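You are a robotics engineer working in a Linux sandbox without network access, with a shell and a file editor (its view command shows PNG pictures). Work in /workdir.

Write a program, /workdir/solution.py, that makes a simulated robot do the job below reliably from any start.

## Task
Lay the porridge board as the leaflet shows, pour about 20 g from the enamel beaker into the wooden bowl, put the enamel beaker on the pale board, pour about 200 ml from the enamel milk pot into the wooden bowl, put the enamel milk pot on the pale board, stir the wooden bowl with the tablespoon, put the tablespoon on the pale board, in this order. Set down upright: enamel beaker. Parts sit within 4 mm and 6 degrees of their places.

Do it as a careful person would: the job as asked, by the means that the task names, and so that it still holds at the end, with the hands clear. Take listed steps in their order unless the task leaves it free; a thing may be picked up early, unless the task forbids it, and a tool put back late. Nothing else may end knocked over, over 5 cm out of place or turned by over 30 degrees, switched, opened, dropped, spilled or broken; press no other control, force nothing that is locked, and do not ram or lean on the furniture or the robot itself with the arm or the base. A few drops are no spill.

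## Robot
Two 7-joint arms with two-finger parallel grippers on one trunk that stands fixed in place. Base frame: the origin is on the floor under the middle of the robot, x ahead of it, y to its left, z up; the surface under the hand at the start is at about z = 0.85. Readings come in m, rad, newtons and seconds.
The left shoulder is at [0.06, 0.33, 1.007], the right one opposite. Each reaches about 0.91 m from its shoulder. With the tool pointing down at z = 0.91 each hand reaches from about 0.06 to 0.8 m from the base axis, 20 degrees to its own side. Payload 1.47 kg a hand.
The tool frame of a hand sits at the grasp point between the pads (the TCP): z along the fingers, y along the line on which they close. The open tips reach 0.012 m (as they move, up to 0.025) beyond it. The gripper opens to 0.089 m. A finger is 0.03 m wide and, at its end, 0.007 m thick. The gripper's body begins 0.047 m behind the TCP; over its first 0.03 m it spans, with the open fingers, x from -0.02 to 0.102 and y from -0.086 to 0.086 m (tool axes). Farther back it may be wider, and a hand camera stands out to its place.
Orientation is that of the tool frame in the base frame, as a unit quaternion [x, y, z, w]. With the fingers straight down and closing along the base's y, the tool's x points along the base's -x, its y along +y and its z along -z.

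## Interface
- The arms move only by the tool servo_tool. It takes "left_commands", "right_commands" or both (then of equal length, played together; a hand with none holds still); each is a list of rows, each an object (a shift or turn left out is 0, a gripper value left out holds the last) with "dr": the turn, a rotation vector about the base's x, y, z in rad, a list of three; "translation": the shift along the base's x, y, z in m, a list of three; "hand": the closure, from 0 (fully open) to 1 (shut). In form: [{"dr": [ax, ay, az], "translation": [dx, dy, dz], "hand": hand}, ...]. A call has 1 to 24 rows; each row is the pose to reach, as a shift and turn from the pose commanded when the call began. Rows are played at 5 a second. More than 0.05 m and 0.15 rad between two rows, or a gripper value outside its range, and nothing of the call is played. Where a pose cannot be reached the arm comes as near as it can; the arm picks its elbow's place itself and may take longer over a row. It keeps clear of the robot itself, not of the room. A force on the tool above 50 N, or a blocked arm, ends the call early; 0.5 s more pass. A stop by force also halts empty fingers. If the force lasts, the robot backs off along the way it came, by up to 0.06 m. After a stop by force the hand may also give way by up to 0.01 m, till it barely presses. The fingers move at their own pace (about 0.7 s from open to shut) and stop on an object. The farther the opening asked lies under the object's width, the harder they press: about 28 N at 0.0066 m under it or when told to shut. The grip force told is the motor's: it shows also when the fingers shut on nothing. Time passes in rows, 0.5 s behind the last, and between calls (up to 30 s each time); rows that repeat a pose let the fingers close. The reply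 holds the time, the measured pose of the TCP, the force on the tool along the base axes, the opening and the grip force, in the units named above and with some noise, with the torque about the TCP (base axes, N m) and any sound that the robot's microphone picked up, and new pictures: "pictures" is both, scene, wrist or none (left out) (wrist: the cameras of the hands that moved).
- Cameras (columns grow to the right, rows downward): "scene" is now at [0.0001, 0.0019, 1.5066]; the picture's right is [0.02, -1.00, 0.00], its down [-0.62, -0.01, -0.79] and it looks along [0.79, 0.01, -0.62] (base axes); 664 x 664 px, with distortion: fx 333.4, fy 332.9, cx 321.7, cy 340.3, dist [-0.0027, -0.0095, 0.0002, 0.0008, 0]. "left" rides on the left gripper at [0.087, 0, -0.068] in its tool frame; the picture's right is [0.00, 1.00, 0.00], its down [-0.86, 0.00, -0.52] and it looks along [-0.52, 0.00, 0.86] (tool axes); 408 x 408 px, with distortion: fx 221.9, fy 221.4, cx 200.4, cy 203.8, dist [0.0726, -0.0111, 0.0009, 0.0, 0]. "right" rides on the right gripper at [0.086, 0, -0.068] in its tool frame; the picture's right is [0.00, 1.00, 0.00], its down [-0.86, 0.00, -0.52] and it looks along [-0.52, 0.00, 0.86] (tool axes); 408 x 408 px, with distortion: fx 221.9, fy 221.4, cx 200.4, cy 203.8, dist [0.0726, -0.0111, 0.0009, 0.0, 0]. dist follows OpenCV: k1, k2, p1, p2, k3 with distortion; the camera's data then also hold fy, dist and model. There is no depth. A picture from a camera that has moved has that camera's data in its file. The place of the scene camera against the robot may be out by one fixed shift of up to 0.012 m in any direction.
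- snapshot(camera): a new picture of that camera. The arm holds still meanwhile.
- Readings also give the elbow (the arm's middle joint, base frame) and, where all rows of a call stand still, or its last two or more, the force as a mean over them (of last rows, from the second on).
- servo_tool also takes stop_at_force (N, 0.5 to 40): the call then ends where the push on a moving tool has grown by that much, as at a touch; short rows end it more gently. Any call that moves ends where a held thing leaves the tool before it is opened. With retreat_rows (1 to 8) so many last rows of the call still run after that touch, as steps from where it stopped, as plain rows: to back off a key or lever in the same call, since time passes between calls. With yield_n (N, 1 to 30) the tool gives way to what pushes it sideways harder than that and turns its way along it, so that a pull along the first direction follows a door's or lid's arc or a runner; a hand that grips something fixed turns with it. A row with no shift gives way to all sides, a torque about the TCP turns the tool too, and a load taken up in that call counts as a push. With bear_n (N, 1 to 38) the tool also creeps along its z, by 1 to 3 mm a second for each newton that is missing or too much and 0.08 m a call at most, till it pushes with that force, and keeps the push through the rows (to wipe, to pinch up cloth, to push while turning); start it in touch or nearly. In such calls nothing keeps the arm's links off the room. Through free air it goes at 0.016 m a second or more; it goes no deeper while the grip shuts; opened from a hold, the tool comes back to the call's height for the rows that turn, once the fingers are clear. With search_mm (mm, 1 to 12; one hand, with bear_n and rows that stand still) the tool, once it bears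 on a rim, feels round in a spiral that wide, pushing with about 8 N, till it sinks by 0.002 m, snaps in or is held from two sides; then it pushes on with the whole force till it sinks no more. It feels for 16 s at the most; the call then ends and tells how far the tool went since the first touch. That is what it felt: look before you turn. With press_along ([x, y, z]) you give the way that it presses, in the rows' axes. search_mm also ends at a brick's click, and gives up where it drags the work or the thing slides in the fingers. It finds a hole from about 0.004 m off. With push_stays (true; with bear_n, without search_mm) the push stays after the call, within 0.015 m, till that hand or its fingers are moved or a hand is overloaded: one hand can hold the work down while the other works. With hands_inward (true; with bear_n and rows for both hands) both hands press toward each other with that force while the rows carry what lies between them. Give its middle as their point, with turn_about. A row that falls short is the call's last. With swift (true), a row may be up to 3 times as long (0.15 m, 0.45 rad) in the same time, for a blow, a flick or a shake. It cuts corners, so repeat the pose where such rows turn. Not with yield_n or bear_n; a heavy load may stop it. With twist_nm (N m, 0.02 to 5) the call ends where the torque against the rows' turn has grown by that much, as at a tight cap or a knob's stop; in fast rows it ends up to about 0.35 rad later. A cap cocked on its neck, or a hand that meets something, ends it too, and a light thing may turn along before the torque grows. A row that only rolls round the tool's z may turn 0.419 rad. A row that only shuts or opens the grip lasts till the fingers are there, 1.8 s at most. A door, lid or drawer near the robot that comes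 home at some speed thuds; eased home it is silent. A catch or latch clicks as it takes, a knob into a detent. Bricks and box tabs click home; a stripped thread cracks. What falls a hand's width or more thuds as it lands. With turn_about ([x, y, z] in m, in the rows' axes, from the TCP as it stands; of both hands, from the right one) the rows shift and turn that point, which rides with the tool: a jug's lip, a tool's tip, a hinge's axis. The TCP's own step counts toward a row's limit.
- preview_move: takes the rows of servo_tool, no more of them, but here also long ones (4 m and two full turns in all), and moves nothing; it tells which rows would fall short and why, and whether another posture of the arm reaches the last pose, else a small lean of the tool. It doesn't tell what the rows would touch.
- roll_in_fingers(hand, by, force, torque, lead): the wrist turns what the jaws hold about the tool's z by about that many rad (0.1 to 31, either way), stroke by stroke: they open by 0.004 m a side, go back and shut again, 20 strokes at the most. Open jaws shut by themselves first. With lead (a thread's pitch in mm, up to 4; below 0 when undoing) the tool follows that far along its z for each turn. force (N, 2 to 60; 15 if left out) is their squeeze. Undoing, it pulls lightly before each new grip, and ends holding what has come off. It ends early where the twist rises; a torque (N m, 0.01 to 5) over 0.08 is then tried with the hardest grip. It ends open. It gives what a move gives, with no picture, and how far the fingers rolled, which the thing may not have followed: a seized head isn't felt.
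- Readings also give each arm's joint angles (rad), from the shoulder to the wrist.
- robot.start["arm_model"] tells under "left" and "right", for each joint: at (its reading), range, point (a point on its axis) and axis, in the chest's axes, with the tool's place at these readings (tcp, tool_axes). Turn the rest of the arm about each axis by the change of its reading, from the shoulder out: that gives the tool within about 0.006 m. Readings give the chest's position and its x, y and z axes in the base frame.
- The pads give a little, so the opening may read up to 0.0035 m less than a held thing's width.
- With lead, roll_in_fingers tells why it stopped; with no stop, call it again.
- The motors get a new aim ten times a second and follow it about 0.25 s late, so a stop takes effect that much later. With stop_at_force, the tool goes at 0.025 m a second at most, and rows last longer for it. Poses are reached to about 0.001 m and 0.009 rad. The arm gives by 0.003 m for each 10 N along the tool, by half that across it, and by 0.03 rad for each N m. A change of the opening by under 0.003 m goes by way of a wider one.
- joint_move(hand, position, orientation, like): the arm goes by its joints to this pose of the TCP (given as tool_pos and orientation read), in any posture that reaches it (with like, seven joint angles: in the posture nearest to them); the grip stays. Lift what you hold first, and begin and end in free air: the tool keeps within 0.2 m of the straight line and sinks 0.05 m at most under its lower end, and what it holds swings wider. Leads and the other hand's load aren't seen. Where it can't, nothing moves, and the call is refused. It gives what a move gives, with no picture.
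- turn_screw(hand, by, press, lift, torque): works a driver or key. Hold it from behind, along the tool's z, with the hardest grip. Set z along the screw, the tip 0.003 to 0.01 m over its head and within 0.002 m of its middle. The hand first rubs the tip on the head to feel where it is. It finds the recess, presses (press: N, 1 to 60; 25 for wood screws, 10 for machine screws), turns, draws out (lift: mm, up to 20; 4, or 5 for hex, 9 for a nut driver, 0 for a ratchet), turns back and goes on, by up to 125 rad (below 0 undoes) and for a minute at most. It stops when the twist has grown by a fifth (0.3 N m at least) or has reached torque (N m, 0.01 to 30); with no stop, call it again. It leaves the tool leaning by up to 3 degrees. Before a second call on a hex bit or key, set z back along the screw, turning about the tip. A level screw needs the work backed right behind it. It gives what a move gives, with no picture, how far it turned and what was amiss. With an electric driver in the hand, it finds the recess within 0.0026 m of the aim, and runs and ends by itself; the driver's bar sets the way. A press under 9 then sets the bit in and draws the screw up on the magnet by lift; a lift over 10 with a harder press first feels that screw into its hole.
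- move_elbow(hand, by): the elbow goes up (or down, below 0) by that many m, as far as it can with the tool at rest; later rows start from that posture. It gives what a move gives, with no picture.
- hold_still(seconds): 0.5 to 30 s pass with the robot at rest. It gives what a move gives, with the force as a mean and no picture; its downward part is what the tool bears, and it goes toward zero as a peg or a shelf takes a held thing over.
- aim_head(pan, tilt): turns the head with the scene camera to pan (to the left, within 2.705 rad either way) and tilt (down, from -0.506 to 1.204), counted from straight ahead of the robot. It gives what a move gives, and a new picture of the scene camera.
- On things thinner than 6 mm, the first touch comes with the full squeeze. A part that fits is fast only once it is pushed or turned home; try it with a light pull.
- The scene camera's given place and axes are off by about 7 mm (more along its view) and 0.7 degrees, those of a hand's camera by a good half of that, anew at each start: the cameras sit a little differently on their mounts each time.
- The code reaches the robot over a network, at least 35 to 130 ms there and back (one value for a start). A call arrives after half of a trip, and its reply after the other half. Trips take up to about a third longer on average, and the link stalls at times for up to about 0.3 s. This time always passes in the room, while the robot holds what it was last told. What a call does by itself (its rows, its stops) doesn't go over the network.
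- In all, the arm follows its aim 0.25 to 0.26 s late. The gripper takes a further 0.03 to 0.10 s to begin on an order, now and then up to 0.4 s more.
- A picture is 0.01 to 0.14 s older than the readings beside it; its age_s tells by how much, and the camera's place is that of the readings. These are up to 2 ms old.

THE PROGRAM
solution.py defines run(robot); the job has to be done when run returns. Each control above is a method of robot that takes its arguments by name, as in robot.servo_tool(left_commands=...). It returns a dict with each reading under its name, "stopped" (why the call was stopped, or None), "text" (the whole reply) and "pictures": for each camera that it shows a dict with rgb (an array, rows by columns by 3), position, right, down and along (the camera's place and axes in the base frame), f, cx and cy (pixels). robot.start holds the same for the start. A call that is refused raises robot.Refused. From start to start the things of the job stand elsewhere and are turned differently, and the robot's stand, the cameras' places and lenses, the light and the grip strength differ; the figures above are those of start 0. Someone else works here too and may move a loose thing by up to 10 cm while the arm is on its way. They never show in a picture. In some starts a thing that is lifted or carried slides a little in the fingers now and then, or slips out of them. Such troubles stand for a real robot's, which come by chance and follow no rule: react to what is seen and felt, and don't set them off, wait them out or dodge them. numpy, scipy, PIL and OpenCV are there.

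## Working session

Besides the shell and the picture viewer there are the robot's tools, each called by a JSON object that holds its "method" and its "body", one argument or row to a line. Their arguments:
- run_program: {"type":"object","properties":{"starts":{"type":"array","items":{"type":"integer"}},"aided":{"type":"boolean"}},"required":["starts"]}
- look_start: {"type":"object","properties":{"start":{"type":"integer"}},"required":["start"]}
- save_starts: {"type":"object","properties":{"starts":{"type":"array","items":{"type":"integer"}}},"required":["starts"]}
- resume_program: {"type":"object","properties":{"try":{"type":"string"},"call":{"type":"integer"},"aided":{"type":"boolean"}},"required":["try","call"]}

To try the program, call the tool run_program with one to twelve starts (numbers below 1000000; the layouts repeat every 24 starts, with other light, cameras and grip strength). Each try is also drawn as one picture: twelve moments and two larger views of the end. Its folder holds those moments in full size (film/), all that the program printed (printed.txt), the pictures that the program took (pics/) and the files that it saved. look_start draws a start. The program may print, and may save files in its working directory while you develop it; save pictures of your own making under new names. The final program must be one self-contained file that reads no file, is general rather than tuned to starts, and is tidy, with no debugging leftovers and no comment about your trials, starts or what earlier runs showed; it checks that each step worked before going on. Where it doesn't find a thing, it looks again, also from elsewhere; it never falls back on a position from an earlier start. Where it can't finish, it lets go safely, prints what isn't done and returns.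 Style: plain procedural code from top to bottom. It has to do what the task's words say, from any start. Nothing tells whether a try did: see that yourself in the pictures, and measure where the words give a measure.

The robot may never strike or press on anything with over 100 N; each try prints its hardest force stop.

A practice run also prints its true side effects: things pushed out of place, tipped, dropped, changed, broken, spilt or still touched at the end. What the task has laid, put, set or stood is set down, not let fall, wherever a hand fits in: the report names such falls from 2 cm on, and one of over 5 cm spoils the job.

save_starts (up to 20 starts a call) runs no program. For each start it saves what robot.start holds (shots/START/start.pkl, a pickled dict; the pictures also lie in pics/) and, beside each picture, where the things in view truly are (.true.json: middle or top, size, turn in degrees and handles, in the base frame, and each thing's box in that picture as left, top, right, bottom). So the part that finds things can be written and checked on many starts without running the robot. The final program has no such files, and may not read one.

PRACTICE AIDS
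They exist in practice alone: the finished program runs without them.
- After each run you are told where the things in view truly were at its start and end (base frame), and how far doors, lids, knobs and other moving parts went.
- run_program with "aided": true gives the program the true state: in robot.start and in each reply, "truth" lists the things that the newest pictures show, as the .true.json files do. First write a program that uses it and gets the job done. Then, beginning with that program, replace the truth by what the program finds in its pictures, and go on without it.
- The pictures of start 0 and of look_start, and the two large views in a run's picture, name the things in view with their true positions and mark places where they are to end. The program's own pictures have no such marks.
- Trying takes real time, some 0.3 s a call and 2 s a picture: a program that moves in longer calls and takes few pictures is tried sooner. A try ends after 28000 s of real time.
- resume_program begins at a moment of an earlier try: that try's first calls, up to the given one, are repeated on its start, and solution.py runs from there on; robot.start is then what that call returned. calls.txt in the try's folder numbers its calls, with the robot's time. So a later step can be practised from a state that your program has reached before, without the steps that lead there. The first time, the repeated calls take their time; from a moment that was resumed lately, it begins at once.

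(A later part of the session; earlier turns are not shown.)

{"method": "run_program", "body": {
  "starts": [2,5,8,9,13,16,21],
  "aided": true
}}

```text
start 2: the program ran to its end; ended at 2401 s after 601 calls; force stops 0; side effects: none; picture: runs/015_start2/film.png
truly, at the start (base frame, m): porridge board middle [0.528, 0.002, 0.858], turned -92.0 degrees; wooden bowl middle [0.546, 0.244, 0.882], turned -91.0 degrees; raspberry jar middle [0.692, -0.014, 0.876], turned 137.0 degrees; hazelnut jar middle [0.781, 0.179, 0.887], turned 27.0 degrees; enamel beaker middle [0.654, -0.303, 0.893], turned 95.0 degrees; pale board top [0.72, 0.185, 0.861], turned -90.0 degrees; enamel milk pot middle [0.451, -0.251, 0.9], turned -153.0 degrees; tablespoon middle [0.507, -0.414, 0.859], turned 17.0 degrees
truly, at the end (base frame, m): porridge board middle [0.528, 0.002, 0.858], turned -92.0 degrees; wooden bowl middle [0.53, 0.04, 0.889], turned -92.0 degrees; raspberry jar middle [0.568, -0.092, 0.883], turned 119.0 degrees; hazelnut jar middle [0.483, -0.088, 0.883], turned 24.0 degrees; enamel beaker middle [0.764, 0.169, 0.904], turned 93.0 degrees; pale board top [0.72, 0.185, 0.861], turned -90.0 degrees; enamel milk pot middle [0.711, 0.076, 0.911], turned -86.0 degrees; tablespoon middle [0.675, 0.248, 0.87], turned 75.0 degrees; pale board middle [0.72, 0.185, 0.855], turned -90.0 degrees; cereal tin lid middle [0.945, 0.1, 0.989], turned -84.0 degrees; cereal tin middle [0.945, 0.1, 0.92], turned -84.0 degrees; porridge leaflet middle [0.84, -0.19, 0.983], turned -90.0 degrees; lid middle [1.05, 0.245, 1.051], turned -80.0 degrees; strawberry middle [0.654, 0.499, 0.912], turned 106.0 degrees; strawberry middle [0.64, 0.496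, 0.891], turned 153.0 degrees; teaspoon middle [0.83, 0.47, 0.866], turned -6.0 degrees
truly, parts that move: left hot plate heat dial turns from 210 (shut) to 0 (open) degrees: 210 at the start, 210 to 210 on the way, 210 at the end; kitchen scale tare button slides from 0 (shut) to 2 (open) mm: -0 at the start, -0 to -0 on the way, -0 at the end
581 look
[581 2363|4759] chose left None cost 1.15 room 0.056 arm 0.200 margin 1.16 jerk 0.41 reach 0.518 of 21
[583 2366|4764]    picture 234 left 583 look
[583 2366|4765]    rated enamel beaker 0.97 [0.7641 0.171  0.9033] 0 0
[583 2366|4765] located enamel beaker | err mm [ 0.1  2.  -0.5] yaw 0/93 tilt 0.0/0
[583 2366|4765] chose left None cost 1.91 room 0.073 arm 0.249 margin 0.87 jerk 0.11 reach 0.522 of 36
[586 2372|4774]    picture 235 scene 586 keep_track
[586 2372|4774]    there? enamel milk pot scene 0.75 0.93
[586 2372|4775] chose left None cost 0.19 room 0.071 arm 0.261 margin 0.91 jerk 0.14 reach 0.502 of 31
[588 2378|4783]    picture 236 left 588 look
[588 2378|4783]    rated enamel beaker 0.98 [0.764  0.1709 0.9033] 0 0
[588 2378|4783] chose left None cost 0.16 room 0.070 arm 0.203 margin 1.28 jerk 0.23 reach 0.491 of 26
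[590 2381|4788]    picture 237 left 590 look
[590 2381|4789] chose left None cost 1.14 room 0.056 arm 0.201 margin 1.16 jerk 0.41 reach 0.518 of 21
[592 2384|4794]    picture 238 left 592 look
[592 2384|4794]    rated enamel beaker 0.97 [0.764  0.1709 0.9033] 0 0
[592 2384|4794] located enamel beaker | err mm [ 0.   1.9 -0.5] yaw 0/93 tilt 0.0/0
[592 2384|4794] chose left None cost 1.91 room 0.073 arm 0.248 margin 0.86 jerk 0.11 reach 0.521 of 36
[595 2389|4804]    picture 239 scene 595 keep_track
[595 2389|4805] chose left None cost 0.19 room 0.071 arm 0.261 margin 0.91 jerk 0.14 reach 0.502 of 31
[597 2395|4814]    picture 240 left 597 look
[597 2395|4814]    rated enamel beaker 0.98 [0.7642 0.1708 0.9033] 0 0
[597 2395|4814] chose left None cost 0.16 room 0.072 arm 0.204 margin 1.28 jerk 0.23 reach 0.491 of 27
[599 2397|4818]    picture 241 left 599 look
[599 2397|4819] chose left None cost 1.12 room 0.056 arm 0.202 margin 1.17 jerk 0.40 reach 0.518 of 21
[601 2401|4825]    picture 242 left 601 look
[601 2401|4826]    rated enamel beaker 0.97 [0.7641 0.1707 0.9033] 0 0
[601 2401|4826] located enamel beaker | err mm [ 0.1  1.7 -0.5] yaw 0/93 tilt 0.0/0
Traceback (most recent call last):
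  File "solution.py", line 1787, in run
    try: main(robot)
         ~~~~^^^^^^^
  File "solution.py", line 1798, in main
    take(BEAKER, lambda grip: use_routes(BEAKER, grip), ["left"])
    ~~~~^^^^^^^^^^^^^^^^^^^^^^^^^^^^^^^^^^^^^^^^^^^^^^^^^^^^^^^^^
  File "solution.py", line 1328, in take
    raise Trouble(f"the {name} could not be taken")
<run_path>.Trouble: the enamel beaker could not be taken
wall 4825.75915646553 cpu 139.165157163

start 5: the program ran to its end; ended at 806 s after 466 calls; force stops 0; side effects: none; picture: runs/015_start5/film.png
truly, at the start (base frame, m): porridge board middle [0.499, 0.011, 0.858], turned -87.0 degrees; wooden bowl middle [0.514, 0.251, 0.882], turned -91.0 degrees; raspberry jar middle [0.691, -0.02, 0.874], turned 4.0 degrees; hazelnut jar middle [0.725, 0.112, 0.887], turned 149.0 degrees; enamel beaker middle [0.69, -0.203, 0.893], turned -11.0 degrees; pale board top [0.724, 0.187, 0.861], turned -91.0 degrees; enamel milk pot middle [0.508, -0.223, 0.9], turned 83.0 degrees; tablespoon middle [0.593, -0.365, 0.859], turned 168.0 degrees
truly, at the end (base frame, m): porridge board middle [0.499, 0.011, 0.858], turned -87.0 degrees; wooden bowl middle [0.496, 0.051, 0.889], turned -89.0 degrees; raspberry jar middle [0.323, 0.594, 0.876], turned 4.0 degrees; hazelnut jar middle [0.725, 0.112, 0.887], turned 149.0 degrees; enamel beaker middle [0.69, -0.203, 0.893], turned -11.0 degrees; pale board top [0.724, 0.187, 0.861], turned -91.0 degrees; enamel milk pot middle [0.508, -0.223, 0.9], turned 83.0 degrees; tablespoon middle [0.593, -0.365, 0.859], turned 168.0 degrees; strawberry middle [0.613, 0.522, 0.889], turned -154.0 degrees; strawberry middle [0.632, 0.549, 0.909], turned -66.0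 degrees
truly, parts that move: left hot plate heat dial turns from 210 (shut) to 0 (open) degrees: 210 at the start, 210 to 210 on the way, 210 at the end
ook
[452 784|1438]    lean 8.8 1.0 0.39
[452 784|1438]    rated raspberry jar 0.73 [ 0.5451 -0.08    0.8665] 0 9
[452 784|1438] chose right None cost 2.54 room 0.009 arm 0.156 margin 0.77 jerk 0.09 reach 0.333 of 7
[454 786|1442]    picture 189 right 454 look
[454 786|1442] no way right None 42 38
[454 786|1442] chose right None cost 1.87 room 0.029 arm 0.181 margin 0.75 jerk 0.12 reach 0.370 of 36
[456 790|1447] chose right None cost 1.26 room 0.024 arm 0.186 margin 0.51 jerk 0.15 reach 0.311 of 13
[458 794|1452]    picture 190 right 458 look
[458 794|1452]    lean 9.3 0.42 0.19
[458 794|1452]    rated raspberry jar 0.57 [ 0.5454 -0.0798  0.8654] 0 9
[458 794|1452]    there? raspberry jar right 0.34 1.00
[458 794|1452] chose right None cost 0.11 room 0.028 arm 0.190 margin 0.61 jerk 0.10 reach 0.330 of 35
[460 796|1455]    picture 191 right 460 look
[460 796|1456]    lean 8.0 1.0 0.2
[460 796|1456]    rated raspberry jar 0.68 [ 0.5446 -0.0801  0.8618] 0 8
[460 796|1457]    lean 7.7 1.0 0.28
[460 796|1457]    rated raspberry jar 0.67 [ 0.5445 -0.0804  0.8629] 0 8
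[460 796|1457]    rated raspberry jar 0.45 [ 0.5104 -0.1951  0.8733] 37 85
[460 796|1457]    rated raspberry jar 0.45 [ 0.5139 -0.1976  0.8742] -32 92
[460 796|1457] chose right None cost 3.06 room 0.018 arm 0.191 margin 0.45 jerk 0.12 reach 0.242 of 5
[462 800|1461]    picture 192 right 462 look
[462 800|1461] chose right None cost 1.62 room 0.020 arm 0.177 margin 0.45 jerk 0.18 reach 0.309 of 11
[464 802|1464]    picture 193 right 464 look
[464 802|1464]    lean 11.6 0.52 0.2
[464 802|1464]    rated raspberry jar 0.67 [ 0.5462 -0.0798  0.8616] -1 12
[464 802|1464]    there? raspberry jar right 0.65 1.00
[464 802|1464] located raspberry jar | err mm [ 223.2 -673.8  -14.4] yaw -1/4 tilt 11.6/0
Stopped: the raspberry jar could not be taken.
[464 802|1464] recover the raspberry jar could not be taken
[464 802|1465] chose right None cost 1.85 room 0.042 arm 0.202 margin 0.67 jerk 0.10 reach 0.367 of 36
Not done: lay the raspberry jar on the porridge board.
Not done: lay the hazelnut jar on the porridge board.
Not done: pour 20 g from the enamel beaker.
Not done: put the enamel beaker on the pale board.
Not done: pour 200 ml from the enamel milk pot.
Not done: put the enamel milk pot on the pale board.
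Not done: stir the wooden bowl.
Not done: put the tablespoon on the pale board.
Not done: check that everything is still in its place.
[466 806|1469] STEP dump
wall 1468.6627523899078 cpu 200.374612774

start 8: the program ran to its end; ended at 1921 s after 567 calls; force stops 0; side effects: flake beaker tipped; spilled 18 ml or g; flake beaker is still touched; something was spilt; picture: runs/015_start8/film.png
truly, at the start (base frame, m): porridge board middle [0.519, 0.044, 0.858], turned -89.0 degrees; wooden bowl middle [0.487, 0.306, 0.882], turned 12.0 degrees; raspberry jar middle [0.789, 0.197, 0.887], turned 61.0 degrees; hazelnut jar middle [0.601, 0.327, 0.874], turned 95.0 degrees; enamel beaker middle [0.674, -0.121, 0.893], turned -168.0 degrees; pale board top [0.72, 0.235, 0.861], turned -90.0 degrees; enamel milk pot middle [0.523, -0.207, 0.9], turned 100.0 degrees; tablespoon middle [0.506, -0.358, 0.859], turned 16.0 degrees
truly, at the end (base frame, m): porridge board middle [0.519, 0.044, 0.858], turned -89.0 degrees; wooden bowl middle [0.518, 0.081, 0.889], turned 14.0 degrees; raspberry jar middle [0.562, -0.047, 0.883], turned 151.0 degrees; hazelnut jar middle [0.478, -0.048, 0.883], turned 149.0 degrees; enamel beaker middle [0.417, 0.34, 1.063], turned 174.0 degrees; pale board top [0.72, 0.235, 0.861], turned -90.0 degrees; enamel milk pot middle [0.699, 0.152, 0.911], turned 140.0 degrees; tablespoon middle [0.676, 0.294, 0.87], turned 75.0 degrees; pale board middle [0.72, 0.235, 0.855], turned -90.0 degrees; strawberry middle [0.632, 0.599, 0.909], turned -66.0 degrees; cereal bowl middle [0.64, 0.58, 0.893], turned -90.0 degrees; strawberry middle [0.632, 0.625, 0.896], turned -30.0 degrees; wooden tray middle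 [0.725, 0.576, 0.881], turned 0.0 degrees
truly, parts that move: left hot plate heat dial turns from 210 (shut) to 0 (open) degrees: 210 at the start, 210 to 210 on the way, 210 at the end; kitchen scale tare button slides from 0 (shut) to 2 (open) mm: -0 at the start, -0 to -0 on the way, -0 at the end
918]    picture 215 left 540 look
[540 1872|3918] chose left None cost 0.29 room 0.073 arm 0.213 margin 0.41 jerk 0.23 reach 0.294 of 33
[542 1875|3924]    picture 216 left 542 look
[542 1875|3924]    rated wooden bowl 0.91 [0.5173 0.0808 0.8885] 1 0
[542 1875|3924] located wooden bowl | err mm [-0.7 -0.2 -0.5] yaw 1/14 tilt 0.0/0
[542 1875|3924] in place? wooden bowl True [-0.0375 -0.0002  0.007 ] | err mm [-0.7 -0.2 -0.5] yaw 1/14 tilt 0.0/0 | err mm [-0.6 -0.6  0. ] yaw -89/-89 tilt 0.0/0
[542 1875|3924] chose left None cost 1.83 room 0.100 arm 0.237 margin 0.62 jerk 0.09 reach 0.346 of 36
[545 1879|3931]    picture 217 scene 545 keep_track
[545 1879|3931]    there? pale board scene 0.71 0.53
[545 1879|3931] STEP dump
[546 1879|3934]    picture 218 scene 546 main
[547 1879|3938]    picture 219 scene 547 keep_track
[547 1879|3938]    there? pale board scene 0.71 0.53
[547 1879|3940] chose left enamel beaker cost 2.13 room 0.019 arm 0.077 margin 0.82 jerk 0.29 reach 0.601 of 45
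[547 1879|3941] chose left None cost 0.18 room 0.073 arm 0.246 margin 0.92 jerk 0.13 reach 0.497 of 31
[549 1886|3949]    picture 220 left 549 look
[549 1886|3949]    rated enamel beaker 0.98 [0.7706 0.2429 0.9033] 30 0
[549 1886|3949] chose left None cost 0.17 room 0.069 arm 0.207 margin 1.27 jerk 0.24 reach 0.486 of 24
[551 1888|3954]    picture 221 left 551 look
[551 1888|3954] chose left None cost 1.21 room 0.059 arm 0.209 margin 1.13 jerk 0.43 reach 0.512 of 21
[553 1892|3958]    picture 222 left 553 look
[553 1892|3958]    rated enamel beaker 0.99 [0.7708 0.2427 0.9033] 30 0
[553 1892|3958] located enamel beaker | err mm [ 0.8 -1.3 -0.5] yaw 30/-134 tilt 0.0/0
[553 1892|3960] chose left enamel beaker cost 3.39 room 0.019 arm 0.037 margin 0.69 jerk 0.59 reach 0.601 of 18
[555 1898|3967]    picture 223 left 555 grasp
[555 1898|3968]    still there? enamel beaker 0.89 0.92 | err mm [ 0.8 -1.3 -0.5] yaw 30/-134 tilt 0.0/0
[559 1904|3977] grasped enamel beaker 0.0546 [-0.0001  0.0005  0.0016] | err mm [ 0.8 -1.3 -0.5] yaw 30/-134 tilt 0.0/0
[560 1904|3979]    picture 224 left 560 note_looks
[562 1905|3983]    picture 225 left 562 check_hold
[562 1905|3983] hold enamel beaker best 0.0 0.0000 0.92 still 0.92
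[562 1905|3983]    width 0.0546 | err mm [ 0.5 -0.2  1.1] yaw 31/-133 tilt 0.3/1
[562 1905|3984] chose left enamel beaker cost 1.36 room 0.019 arm 0.063 margin 0.47 jerk 0.15 reach 0.601 of 10
[567 1921|4013]    picture 226 left 567 main
wall 4013.102326631546 cpu 160.450262893

start 9: the program ran to its end; ended at 725 s after 489 calls; force stops 0; side effects: none; picture: runs/015_start9/film.png
truly, at the start (base frame, m): porridge board middle [0.481, 0.034, 0.858], turned -98.0 degrees; wooden bowl middle [0.487, 0.294, 0.882], turned -86.0 degrees; raspberry jar middle [0.796, 0.118, 0.887], turned -174.0 degrees; hazelnut jar middle [0.716, 0.123, 0.887], turned 85.0 degrees; enamel beaker middle [0.655, -0.09, 0.893], turned 88.0 degrees; pale board top [0.727, 0.238, 0.861], turned -88.0 degrees; enamel milk pot middle [0.614, -0.229, 0.9], turned -140.0 degrees; tablespoon middle [0.576, -0.371, 0.859], turned 9.0 degrees
truly, at the end (base frame, m): porridge board middle [0.485, 0.034, 0.858], turned -99.0 degrees; wooden bowl middle [0.493, 0.073, 0.889], turned -89.0 degrees; raspberry jar middle [0.512, -0.064, 0.883], turned 122.0 degrees; hazelnut jar middle [0.428, -0.052, 0.883], turned 106.0 degrees; enamel beaker middle [0.301, 0.171, 0.893], turned 151.0 degrees; pale board top [0.727, 0.238, 0.861], turned -88.0 degrees; enamel milk pot middle [0.614, -0.229, 0.9], turned -140.0 degrees; tablespoon middle [0.576, -0.371, 0.859], turned 9.0 degrees; strawberry middle [0.613, 0.572, 0.889], turned -154.0 degrees
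truly, parts that move: left hot plate heat dial turns from 210 (shut) to 0 (open) degrees: 210 at the start, 210 to 210 on the way, 210 at the end
e left wooden bowl cost 0.06 room 0.029 arm 0.171 margin 0.99 jerk 0.10 reach 0.441 of 29
[473 705|1398]    picture 190 left 473 check_hold
[473 705|1398] hold wooden bowl best -4.5 0.0075 0.57 still 0.56
[473 705|1398]    width 0.0078 | err mm [ 2.1  2.7 -1.4] yaw -9/-89 tilt 0.2/1
[474 705|1401]    picture 191 scene 474 keep_track
[476 707|1404]    picture 192 left 476 check_hold
[476 707|1405] hold wooden bowl best -3.0 0.0063 0.61 still 0.58
[476 707|1405]    width 0.0078 | err mm [ 2.   2.6 -0.6] yaw -9/-89 tilt 0.3/0
[479 711|1410]    stopped: servo_tool stopped in row 8 (left hand): the force on the tool changed by as much as was asked; the commanded pose now lies on the row's line, as far along as the tool got
[479 711|1410] move ended left stopped in row 8 (left hand): the force on the tool changed by as much as was asked; the commanded pose now lies on the row's line, as far along as the tool got 0.02220384341762939 [-0.951 -0.492  1.635  2.164  0.251  0.885 -0.394]
[479 711|1410] lowered wooden bowl -0.0011 [-0.0001  0.0001] True
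[481 714|1413] chose left None cost 0.11 room 0.087 arm 0.213 margin 0.64 jerk 0.13 reach 0.308 of 41
[483 716|1416]    picture 193 left 483 look
[483 716|1416]    rated wooden bowl 0.97 [0.495  0.0772 0.8885] -9 0
[483 716|1416] chose left None cost 0.14 room 0.082 arm 0.202 margin 0.58 jerk 0.12 reach 0.306 of 36
[485 718|1419]    picture 194 left 485 look
[485 718|1419] chose left None cost 0.32 room 0.072 arm 0.151 margin 0.39 jerk 0.20 reach 0.281 of 35
[487 721|1423]    picture 195 left 487 look
[487 721|1423]    rated wooden bowl 0.93 [0.4936 0.0791 0.8885] -9 0
[487 721|1423] located wooden bowl | err mm [ 0.6  6.1 -0.5] yaw -9/-89 tilt 0.0/0
[487 721|1424] in place? wooden bowl False [-0.0438 -0.0012  0.007 ] | err mm [ 0.6  6.1 -0.5] yaw -9/-89 tilt 0.0/0 | err mm [2.8 1.6 0. ] yaw -99/-99 tilt 0.0/0
Stopped: the wooden bowl would not come to its place.
[487 721|1424] recover the wooden bowl would not come to its place
[487 721|1424] chose left None cost 1.83 room 0.097 arm 0.196 margin 0.60 jerk 0.10 reach 0.338 of 36
Not done: pour 20 g from the enamel beaker.
Not done: put the enamel beaker on the pale board.
Not done: pour 200 ml from the enamel milk pot.
Not done: put the enamel milk pot on the pale board.
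Not done: stir the wooden bowl.
Not done: put the tablespoon on the pale board.
Not done: check that everything is still in its place.
[489 724|1427] STEP dump
wall 1426.6002917289734 cpu 160.706407241

start 13: the program ran to its end; ended at 2777 s after 769 calls; force stops 0; side effects: none; picture: runs/015_start13/film.png
truly, at the start (base frame, m): porridge board middle [0.467, 0.079, 0.858], turned 14.0 degrees; wooden bowl middle [0.491, 0.315, 0.882], turned -81.0 degrees; raspberry jar middle [0.791, 0.162, 0.887], turned 88.0 degrees; hazelnut jar middle [0.697, 0.058, 0.881], turned 30.0 degrees; enamel beaker middle [0.653, -0.139, 0.893], turned 39.0 degrees; pale board top [0.727, 0.243, 0.861], turned -88.0 degrees; enamel milk pot middle [0.503, -0.171, 0.9], turned 96.0 degrees; tablespoon middle [0.577, -0.3, 0.859], turned -179.0 degrees
truly, at the end (base frame, m): porridge board middle [0.466, 0.082, 0.858], turned 13.0 degrees; wooden bowl middle [0.426, 0.07, 0.889], turned -98.0 degrees; raspberry jar middle [0.547, 0.144, 0.883], turned 13.0 degrees; hazelnut jar middle [0.565, 0.062, 0.883], turned 53.0 degrees; enamel beaker middle [0.77, 0.229, 0.904], turned 68.0 degrees; pale board top [0.727, 0.243, 0.861], turned -88.0 degrees; enamel milk pot middle [0.702, 0.156, 0.911], turned 112.0 degrees; tablespoon middle [0.723, 0.305, 0.87], turned -119.0 degrees; pale board middle [0.727, 0.243, 0.855], turned -88.0 degrees; cereal tin lid middle [0.945, 0.15, 0.989], turned -84.0 degrees; cereal tin middle [0.945, 0.15, 0.92], turned -84.0 degrees; porridge leaflet middle [0.84, -0.14, 0.983], turned -90.0 degrees; long life milk carton middle [1.05, 0.295, 0.951], turned -80.0 degrees; strawberry middle [0.654, 0.549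, 0.912], turned 106.0 degrees; strawberry middle [0.64, 0.546, 0.891], turned 153.0 degrees; teaspoon middle [0.83, 0.52, 0.866], turned -6.0 degrees
truly, parts that move: left hot plate heat dial turns from 210 (shut) to 0 (open) degrees: 210 at the start, 210 to 210 on the way, 210 at the end; kitchen scale tare button slides from 0 (shut) to 2 (open) mm: -0 at the start, -0 to -0 on the way, -0 at the end
 scene 0.71 0.56
[754 2747|5236]    there? pale board scene 0.68 0.60
[754 2747|5236]    there? enamel milk pot scene 0.69 1.00
[754 2747|5236]    there? hazelnut jar scene 0.70 0.64
[754 2747|5236]    there? enamel beaker scene 0.52 0.58
[754 2747|5237] chose left None cost 0.18 room 0.071 arm 0.254 margin 0.92 jerk 0.13 reach 0.499 of 31
[756 2752|5245]    picture 301 left 756 look
[756 2752|5245]    rated enamel beaker 0.98 [0.7713 0.2277 0.9033] 32 0
[756 2752|5245] chose left None cost 0.16 room 0.061 arm 0.207 margin 1.27 jerk 0.24 reach 0.488 of 25
[758 2756|5250]    picture 302 left 758 look
[758 2756|5250] chose left None cost 1.17 room 0.055 arm 0.208 margin 1.15 jerk 0.41 reach 0.515 of 21
[760 2759|5256]    picture 303 left 760 look
[760 2759|5257]    rated enamel beaker 0.99 [0.7714 0.2276 0.9033] 32 0
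[760 2759|5257] located enamel beaker | err mm [ 1.4 -1.4 -0.5] yaw 32/68 tilt 0.0/0
[760 2759|5257] chose left None cost 1.92 room 0.073 arm 0.246 margin 0.79 jerk 0.13 reach 0.517 of 36
[763 2765|5266]    picture 304 scene 763 keep_track
[763 2765|5267]    there? porridge board scene 0.71 0.56
[763 2765|5267]    there? pale board scene 0.68 0.60
[763 2765|5267]    there? enamel milk pot scene 0.68 1.00
[763 2765|5267]    there? hazelnut jar scene 0.69 0.63
[763 2765|5267]    there? enamel beaker scene 0.49 0.58
[763 2765|5268] chose left None cost 0.18 room 0.071 arm 0.254 margin 0.92 jerk 0.13 reach 0.499 of 31
[765 2770|5275]    picture 305 left 765 look
[765 2770|5275]    rated enamel beaker 0.98 [0.7715 0.2278 0.9033] 32 0
[765 2770|5275] chose left None cost 0.16 room 0.061 arm 0.207 margin 1.27 jerk 0.24 reach 0.488 of 24
[767 2773|5281]    picture 306 left 767 look
[767 2773|5281] chose left None cost 1.15 room 0.054 arm 0.206 margin 1.16 jerk 0.41 reach 0.515 of 21
[769 2777|5287]    picture 307 left 769 look
[769 2777|5287]    rated enamel beaker 0.99 [0.7714 0.2279 0.9033] 32 0
[769 2777|5287] located enamel beaker | err mm [ 1.4 -1.1 -0.5] yaw 32/68 tilt 0.0/0
Traceback (most recent call last):
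  File "solution.py", line 1787, in run
    try: main(robot)
         ~~~~^^^^^^^
  File "solution.py", line 1798, in main
    take(BEAKER, lambda grip: use_routes(BEAKER, grip), ["left"])
    ~~~~^^^^^^^^^^^^^^^^^^^^^^^^^^^^^^^^^^^^^^^^^^^^^^^^^^^^^^^^^
  File "solution.py", line 1328, in take
    raise Trouble(f"the {name} could not be taken")
<run_path>.Trouble: the enamel beaker could not be taken
wall 5287.017120361328 cpu 203.828623368

start 16: the program ran to its end; ended at 1845 s after 534 calls; force stops 0; side effects: flake beaker tipped; spilled 5 ml or g; flake beaker is still touched; something was spilt; picture: runs/015_start16/film.png
truly, at the start (base frame, m): porridge board middle [0.507, 0.154, 0.858], turned -90.0 degrees; wooden bowl middle [0.5, 0.407, 0.882], turned -75.0 degrees; raspberry jar middle [0.771, 0.225, 0.887], turned -1.0 degrees; hazelnut jar middle [0.678, 0.337, 0.887], turned 133.0 degrees; enamel beaker middle [0.69, 0.092, 0.893], turned -171.0 degrees; enamel milk pot middle [0.526, -0.127, 0.9], turned -121.0 degrees; tablespoon middle [0.689, -0.21, 0.859], turned 81.0 degrees; trivet middle [0.605, -0.425, 0.859], turned -86.0 degrees; kitchen scale tare button middle [0.501, -0.7, 0.869], slid to -0.0 (shut 0.0, open 0.002); kitchen scale middle [0.59, -0.65, 0.859], turned -93.0 degrees
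truly, at the end (base frame, m): porridge board middle [0.51, 0.15, 0.858], turned -91.0 degrees; wooden bowl middle [0.511, 0.187, 0.889], turned -75.0 degrees; raspberry jar middle [0.551, 0.057, 0.883], turned 42.0 degrees; hazelnut jar middle [0.467, 0.06, 0.883], turned -165.0 degrees; enamel beaker middle [0.425, 0.337, 1.061], turned -127.0 degrees; pale board top [0.72, 0.335, 0.861], turned -90.0 degrees; enamel milk pot middle [0.724, 0.217, 0.911], turned -91.0 degrees; tablespoon middle [0.676, 0.386, 0.87], turned -89.0 degrees; pale board middle [0.72, 0.335, 0.855], turned -90.0 degrees; strawberry middle [0.654, 0.649, 0.912], turned 106.0 degrees; trivet middle [0.605, -0.425, 0.859], turned -86.0 degrees
truly, parts that move: kitchen scale tare button slides from 0 (shut) to 2 (open) mm: -0 at the start, -0 to -0 on the way, -0 at the end; left hot plate heat dial turns from 210 (shut) to 0 (open) degrees: 210 at the start, 210 to 210 on the way, 210 at the end; right hot plate heat dial turns from 210 (shut) to 0 (open) degrees: 210 at the start, 210 to 210 on the way, 210 at the end
    picture 203 left 507 look
[507 1796|3900] chose left None cost 0.60 room 0.073 arm 0.187 margin 0.29 jerk 0.19 reach 0.260 of 34
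[509 1800|3905]    picture 204 left 509 look
[509 1800|3905]    rated wooden bowl 0.92 [0.5109 0.1876 0.8885] 0 0
[509 1800|3905] located wooden bowl | err mm [-0.1  0.6 -0.5] yaw 0/-75 tilt 0.0/0
[509 1800|3905] in place? wooden bowl True [-0.0383  0.0014  0.007 ] | err mm [-0.1  0.6 -0.5] yaw 0/-75 tilt 0.0/0 | err mm [-0.8 -0.7  0. ] yaw -90/-91 tilt 0.0/0
[509 1800|3905] chose left None cost 1.83 room 0.101 arm 0.188 margin 0.52 jerk 0.09 reach 0.320 of 36
[512 1804|3913]    picture 205 scene 512 keep_track
[512 1804|3913]    there? pale board scene 0.72 0.55
[512 1804|3913] STEP dump
[513 1804|3916]    picture 206 scene 513 main
[514 1804|3920]    picture 207 scene 514 keep_track
[514 1804|3920]    there? pale board scene 0.72 0.55
[514 1804|3922] chose left enamel beaker cost 3.00 room 0.019 arm 0.077 margin 0.79 jerk 0.36 reach 0.620 of 40
[514 1804|3922] chose left None cost 0.16 room 0.072 arm 0.245 margin 0.92 jerk 0.13 reach 0.485 of 33
[516 1810|3930]    picture 208 left 516 look
[516 1810|3930]    rated enamel beaker 0.98 [0.7626 0.3334 0.9033] -90 0
[516 1810|3930] chose left None cost 0.17 room 0.073 arm 0.216 margin 1.22 jerk 0.25 reach 0.474 of 27
[518 1813|3934]    picture 209 left 518 look
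[518 1813|3934] chose left None cost 1.26 room 0.057 arm 0.199 margin 1.09 jerk 0.44 reach 0.501 of 21
[520 1816|3940]    picture 210 left 520 look
[520 1816|3940]    rated enamel beaker 0.97 [0.763  0.3333 0.9033] -90 0
[520 1816|3940] located enamel beaker | err mm [-0.  -0.7 -0.5] yaw -90/100 tilt 0.0/0
[520 1816|3942] chose left enamel beaker cost 4.08 room 0.019 arm 0.048 margin 0.76 jerk 0.65 reach 0.620 of 26
[522 1822|3950]    picture 211 left 522 grasp
[522 1822|3951]    still there? enamel beaker 0.79 0.84 | err mm [-0.  -0.7 -0.5] yaw -90/100 tilt 0.0/0
[526 1829|3960] grasped enamel beaker 0.0544 [-0.0002  0.0005 -0.0007] | err mm [-0.  -0.7 -0.5] yaw -90/100 tilt 0.0/0
[527 1829|3962]    picture 212 left 527 note_looks
[529 1831|3965]    picture 213 left 529 check_hold
[529 1831|3965] hold enamel beaker best 0.0 0.0000 0.95 still 0.95
[529 1831|3965]    width 0.0544 | err mm [ 0.1 -0.3 -0.7] yaw -90/100 tilt 0.1/1
[529 1831|3966] chose left enamel beaker cost 2.15 room 0.019 arm 0.084 margin 0.37 jerk 0.22 reach 0.621 of 7
[534 1845|4000]    picture 214 left 534 main
wall 4000.4116225242615 cpu 155.267394712

start 21: the program ran to its end; ended at 1025 s after 648 calls; force stops 0; side effects: none; picture: runs/015_start21/film.png
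truly, at the start (base frame, m): porridge board middle [0.53, 0.15, 0.858], turned -90.0 degrees; wooden bowl middle [0.469, 0.394, 0.882], turned -92.0 degrees; raspberry jar middle [0.697, 0.446, 0.887], turned -40.0 degrees; hazelnut jar middle [0.686, 0.102, 0.876], turned -58.0 degrees; enamel beaker middle [0.694, -0.073, 0.893], turned 101.0 degrees; pale board top [0.72, 0.335, 0.861], turned -90.0 degrees; enamel milk pot middle [0.52, -0.065, 0.9], turned 90.0 degrees; tablespoon middle [0.572, -0.205, 0.859], turned -13.0 degrees; trivet middle [0.605, -0.425, 0.859], turned -86.0 degrees; kitchen scale tare button middle [0.501, -0.7, 0.869], slid to -0.0 (shut 0.0, open 0.002); kitchen scale middle [0.59, -0.65, 0.859], turned -93.0 degrees
truly, at the end (base frame, m): porridge board middle [0.532, 0.153, 0.858], turned -91.0 degrees; wooden bowl middle [0.531, 0.191, 0.889], turned -96.0 degrees; raspberry jar middle [0.573, 0.061, 0.883], turned -41.0 degrees; hazelnut jar middle [0.488, 0.063, 0.883], turned 3.0 degrees; enamel beaker middle [0.694, -0.073, 0.893], turned 101.0 degrees; pale board top [0.72, 0.335, 0.861], turned -90.0 degrees; enamel milk pot middle [0.532, -0.094, 0.9], turned 116.0 degrees; tablespoon middle [0.572, -0.205, 0.859], turned -13.0 degrees; trivet middle [0.605, -0.425, 0.859], turned -86.0 degrees
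truly, parts that move: kitchen scale tare button slides from 0 (shut) to 2 (open) mm: -0 at the start, -0 to -0 on the way, -0 at the end; left hot plate heat dial turns from 210 (shut) to 0 (open) degrees: 210 at the start, 210 to 210 on the way, 210 at the end; right hot plate heat dial turns from 210 (shut) to 0 (open) degrees: 210 at the start, 210 to 210 on the way, 210 at the end
ted enamel beaker | err mm [ 0.4  1.1 -0.5] yaw 0/101 tilt 0.0/0
[628 988|1811] chose left enamel beaker cost 1.57 room 0.020 arm 0.107 margin 0.85 jerk 0.27 reach 0.562 of 40
[632 996|1823]    stopped: servo_tool stopped in row 4 (left hand): the force on the tool changed by as much as was asked; the commanded pose now lies on the row's line, as far along as the tool got
[632 996|1823] move ended left stopped in row 4 (left hand): the force on the tool changed by as much as was asked; the commanded pose now lies on the row's line, as far along as the tool got 0.03635703704979009 [ 0.908  0.689 -0.148  1.484 -1.381  0.871  2.016]
[634 999|1829] chose left None cost 0.23 room 0.099 arm 0.214 margin 1.27 jerk 0.26 reach 0.524 of 21
[636 1002|1834]    picture 218 left 636 look
[636 1002|1835]    rated enamel beaker 0.98 [ 0.6942 -0.0717  0.8923] 0 0
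[636 1002|1835] chose left None cost 0.15 room 0.063 arm 0.193 margin 1.39 jerk 0.25 reach 0.514 of 23
[638 1004|1840]    picture 219 left 638 look
[638 1004|1840] chose left None cost 1.06 room 0.073 arm 0.174 margin 1.27 jerk 0.38 reach 0.540 of 26
[640 1008|1847]    picture 220 left 640 look
[640 1008|1848]    rated enamel beaker 0.98 [ 0.6944 -0.0718  0.8923] 0 0
[640 1008|1848] located enamel beaker | err mm [ 0.4  1.2 -0.5] yaw 0/101 tilt 0.0/0
[640 1008|1850] chose left enamel beaker cost 1.59 room 0.020 arm 0.106 margin 0.84 jerk 0.25 reach 0.561 of 34
[644 1016|1859]    stopped: servo_tool stopped in row 4 (left hand): the force on the tool changed by as much as was asked; the commanded pose now lies on the row's line, as far along as the tool got
[644 1016|1859] move ended left stopped in row 4 (left hand): the force on the tool changed by as much as was asked; the commanded pose now lies on the row's line, as far along as the tool got 0.03679471589742089 [ 1.04   0.71  -0.339  1.489 -1.274  0.789  1.991]
Stopped: the enamel beaker could not be taken.
[646 1019|1863] recover the enamel beaker could not be taken
[646 1019|1863] chose left None cost 1.88 room 0.110 arm 0.231 margin 1.12 jerk 0.06 reach 0.537 of 36
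Not done: pour 20 g from the enamel beaker.
Not done: put the enamel beaker on the pale board.
Not done: pour 200 ml from the enamel milk pot.
Not done: put the enamel milk pot on the pale board.
Not done: stir the wooden bowl.
Not done: put the tablespoon on the pale board.
Not done: check that everything is still in its place.
[648 1024|1869] STEP dump
wall 1869.2095928192139 cpu 177.267566098
```

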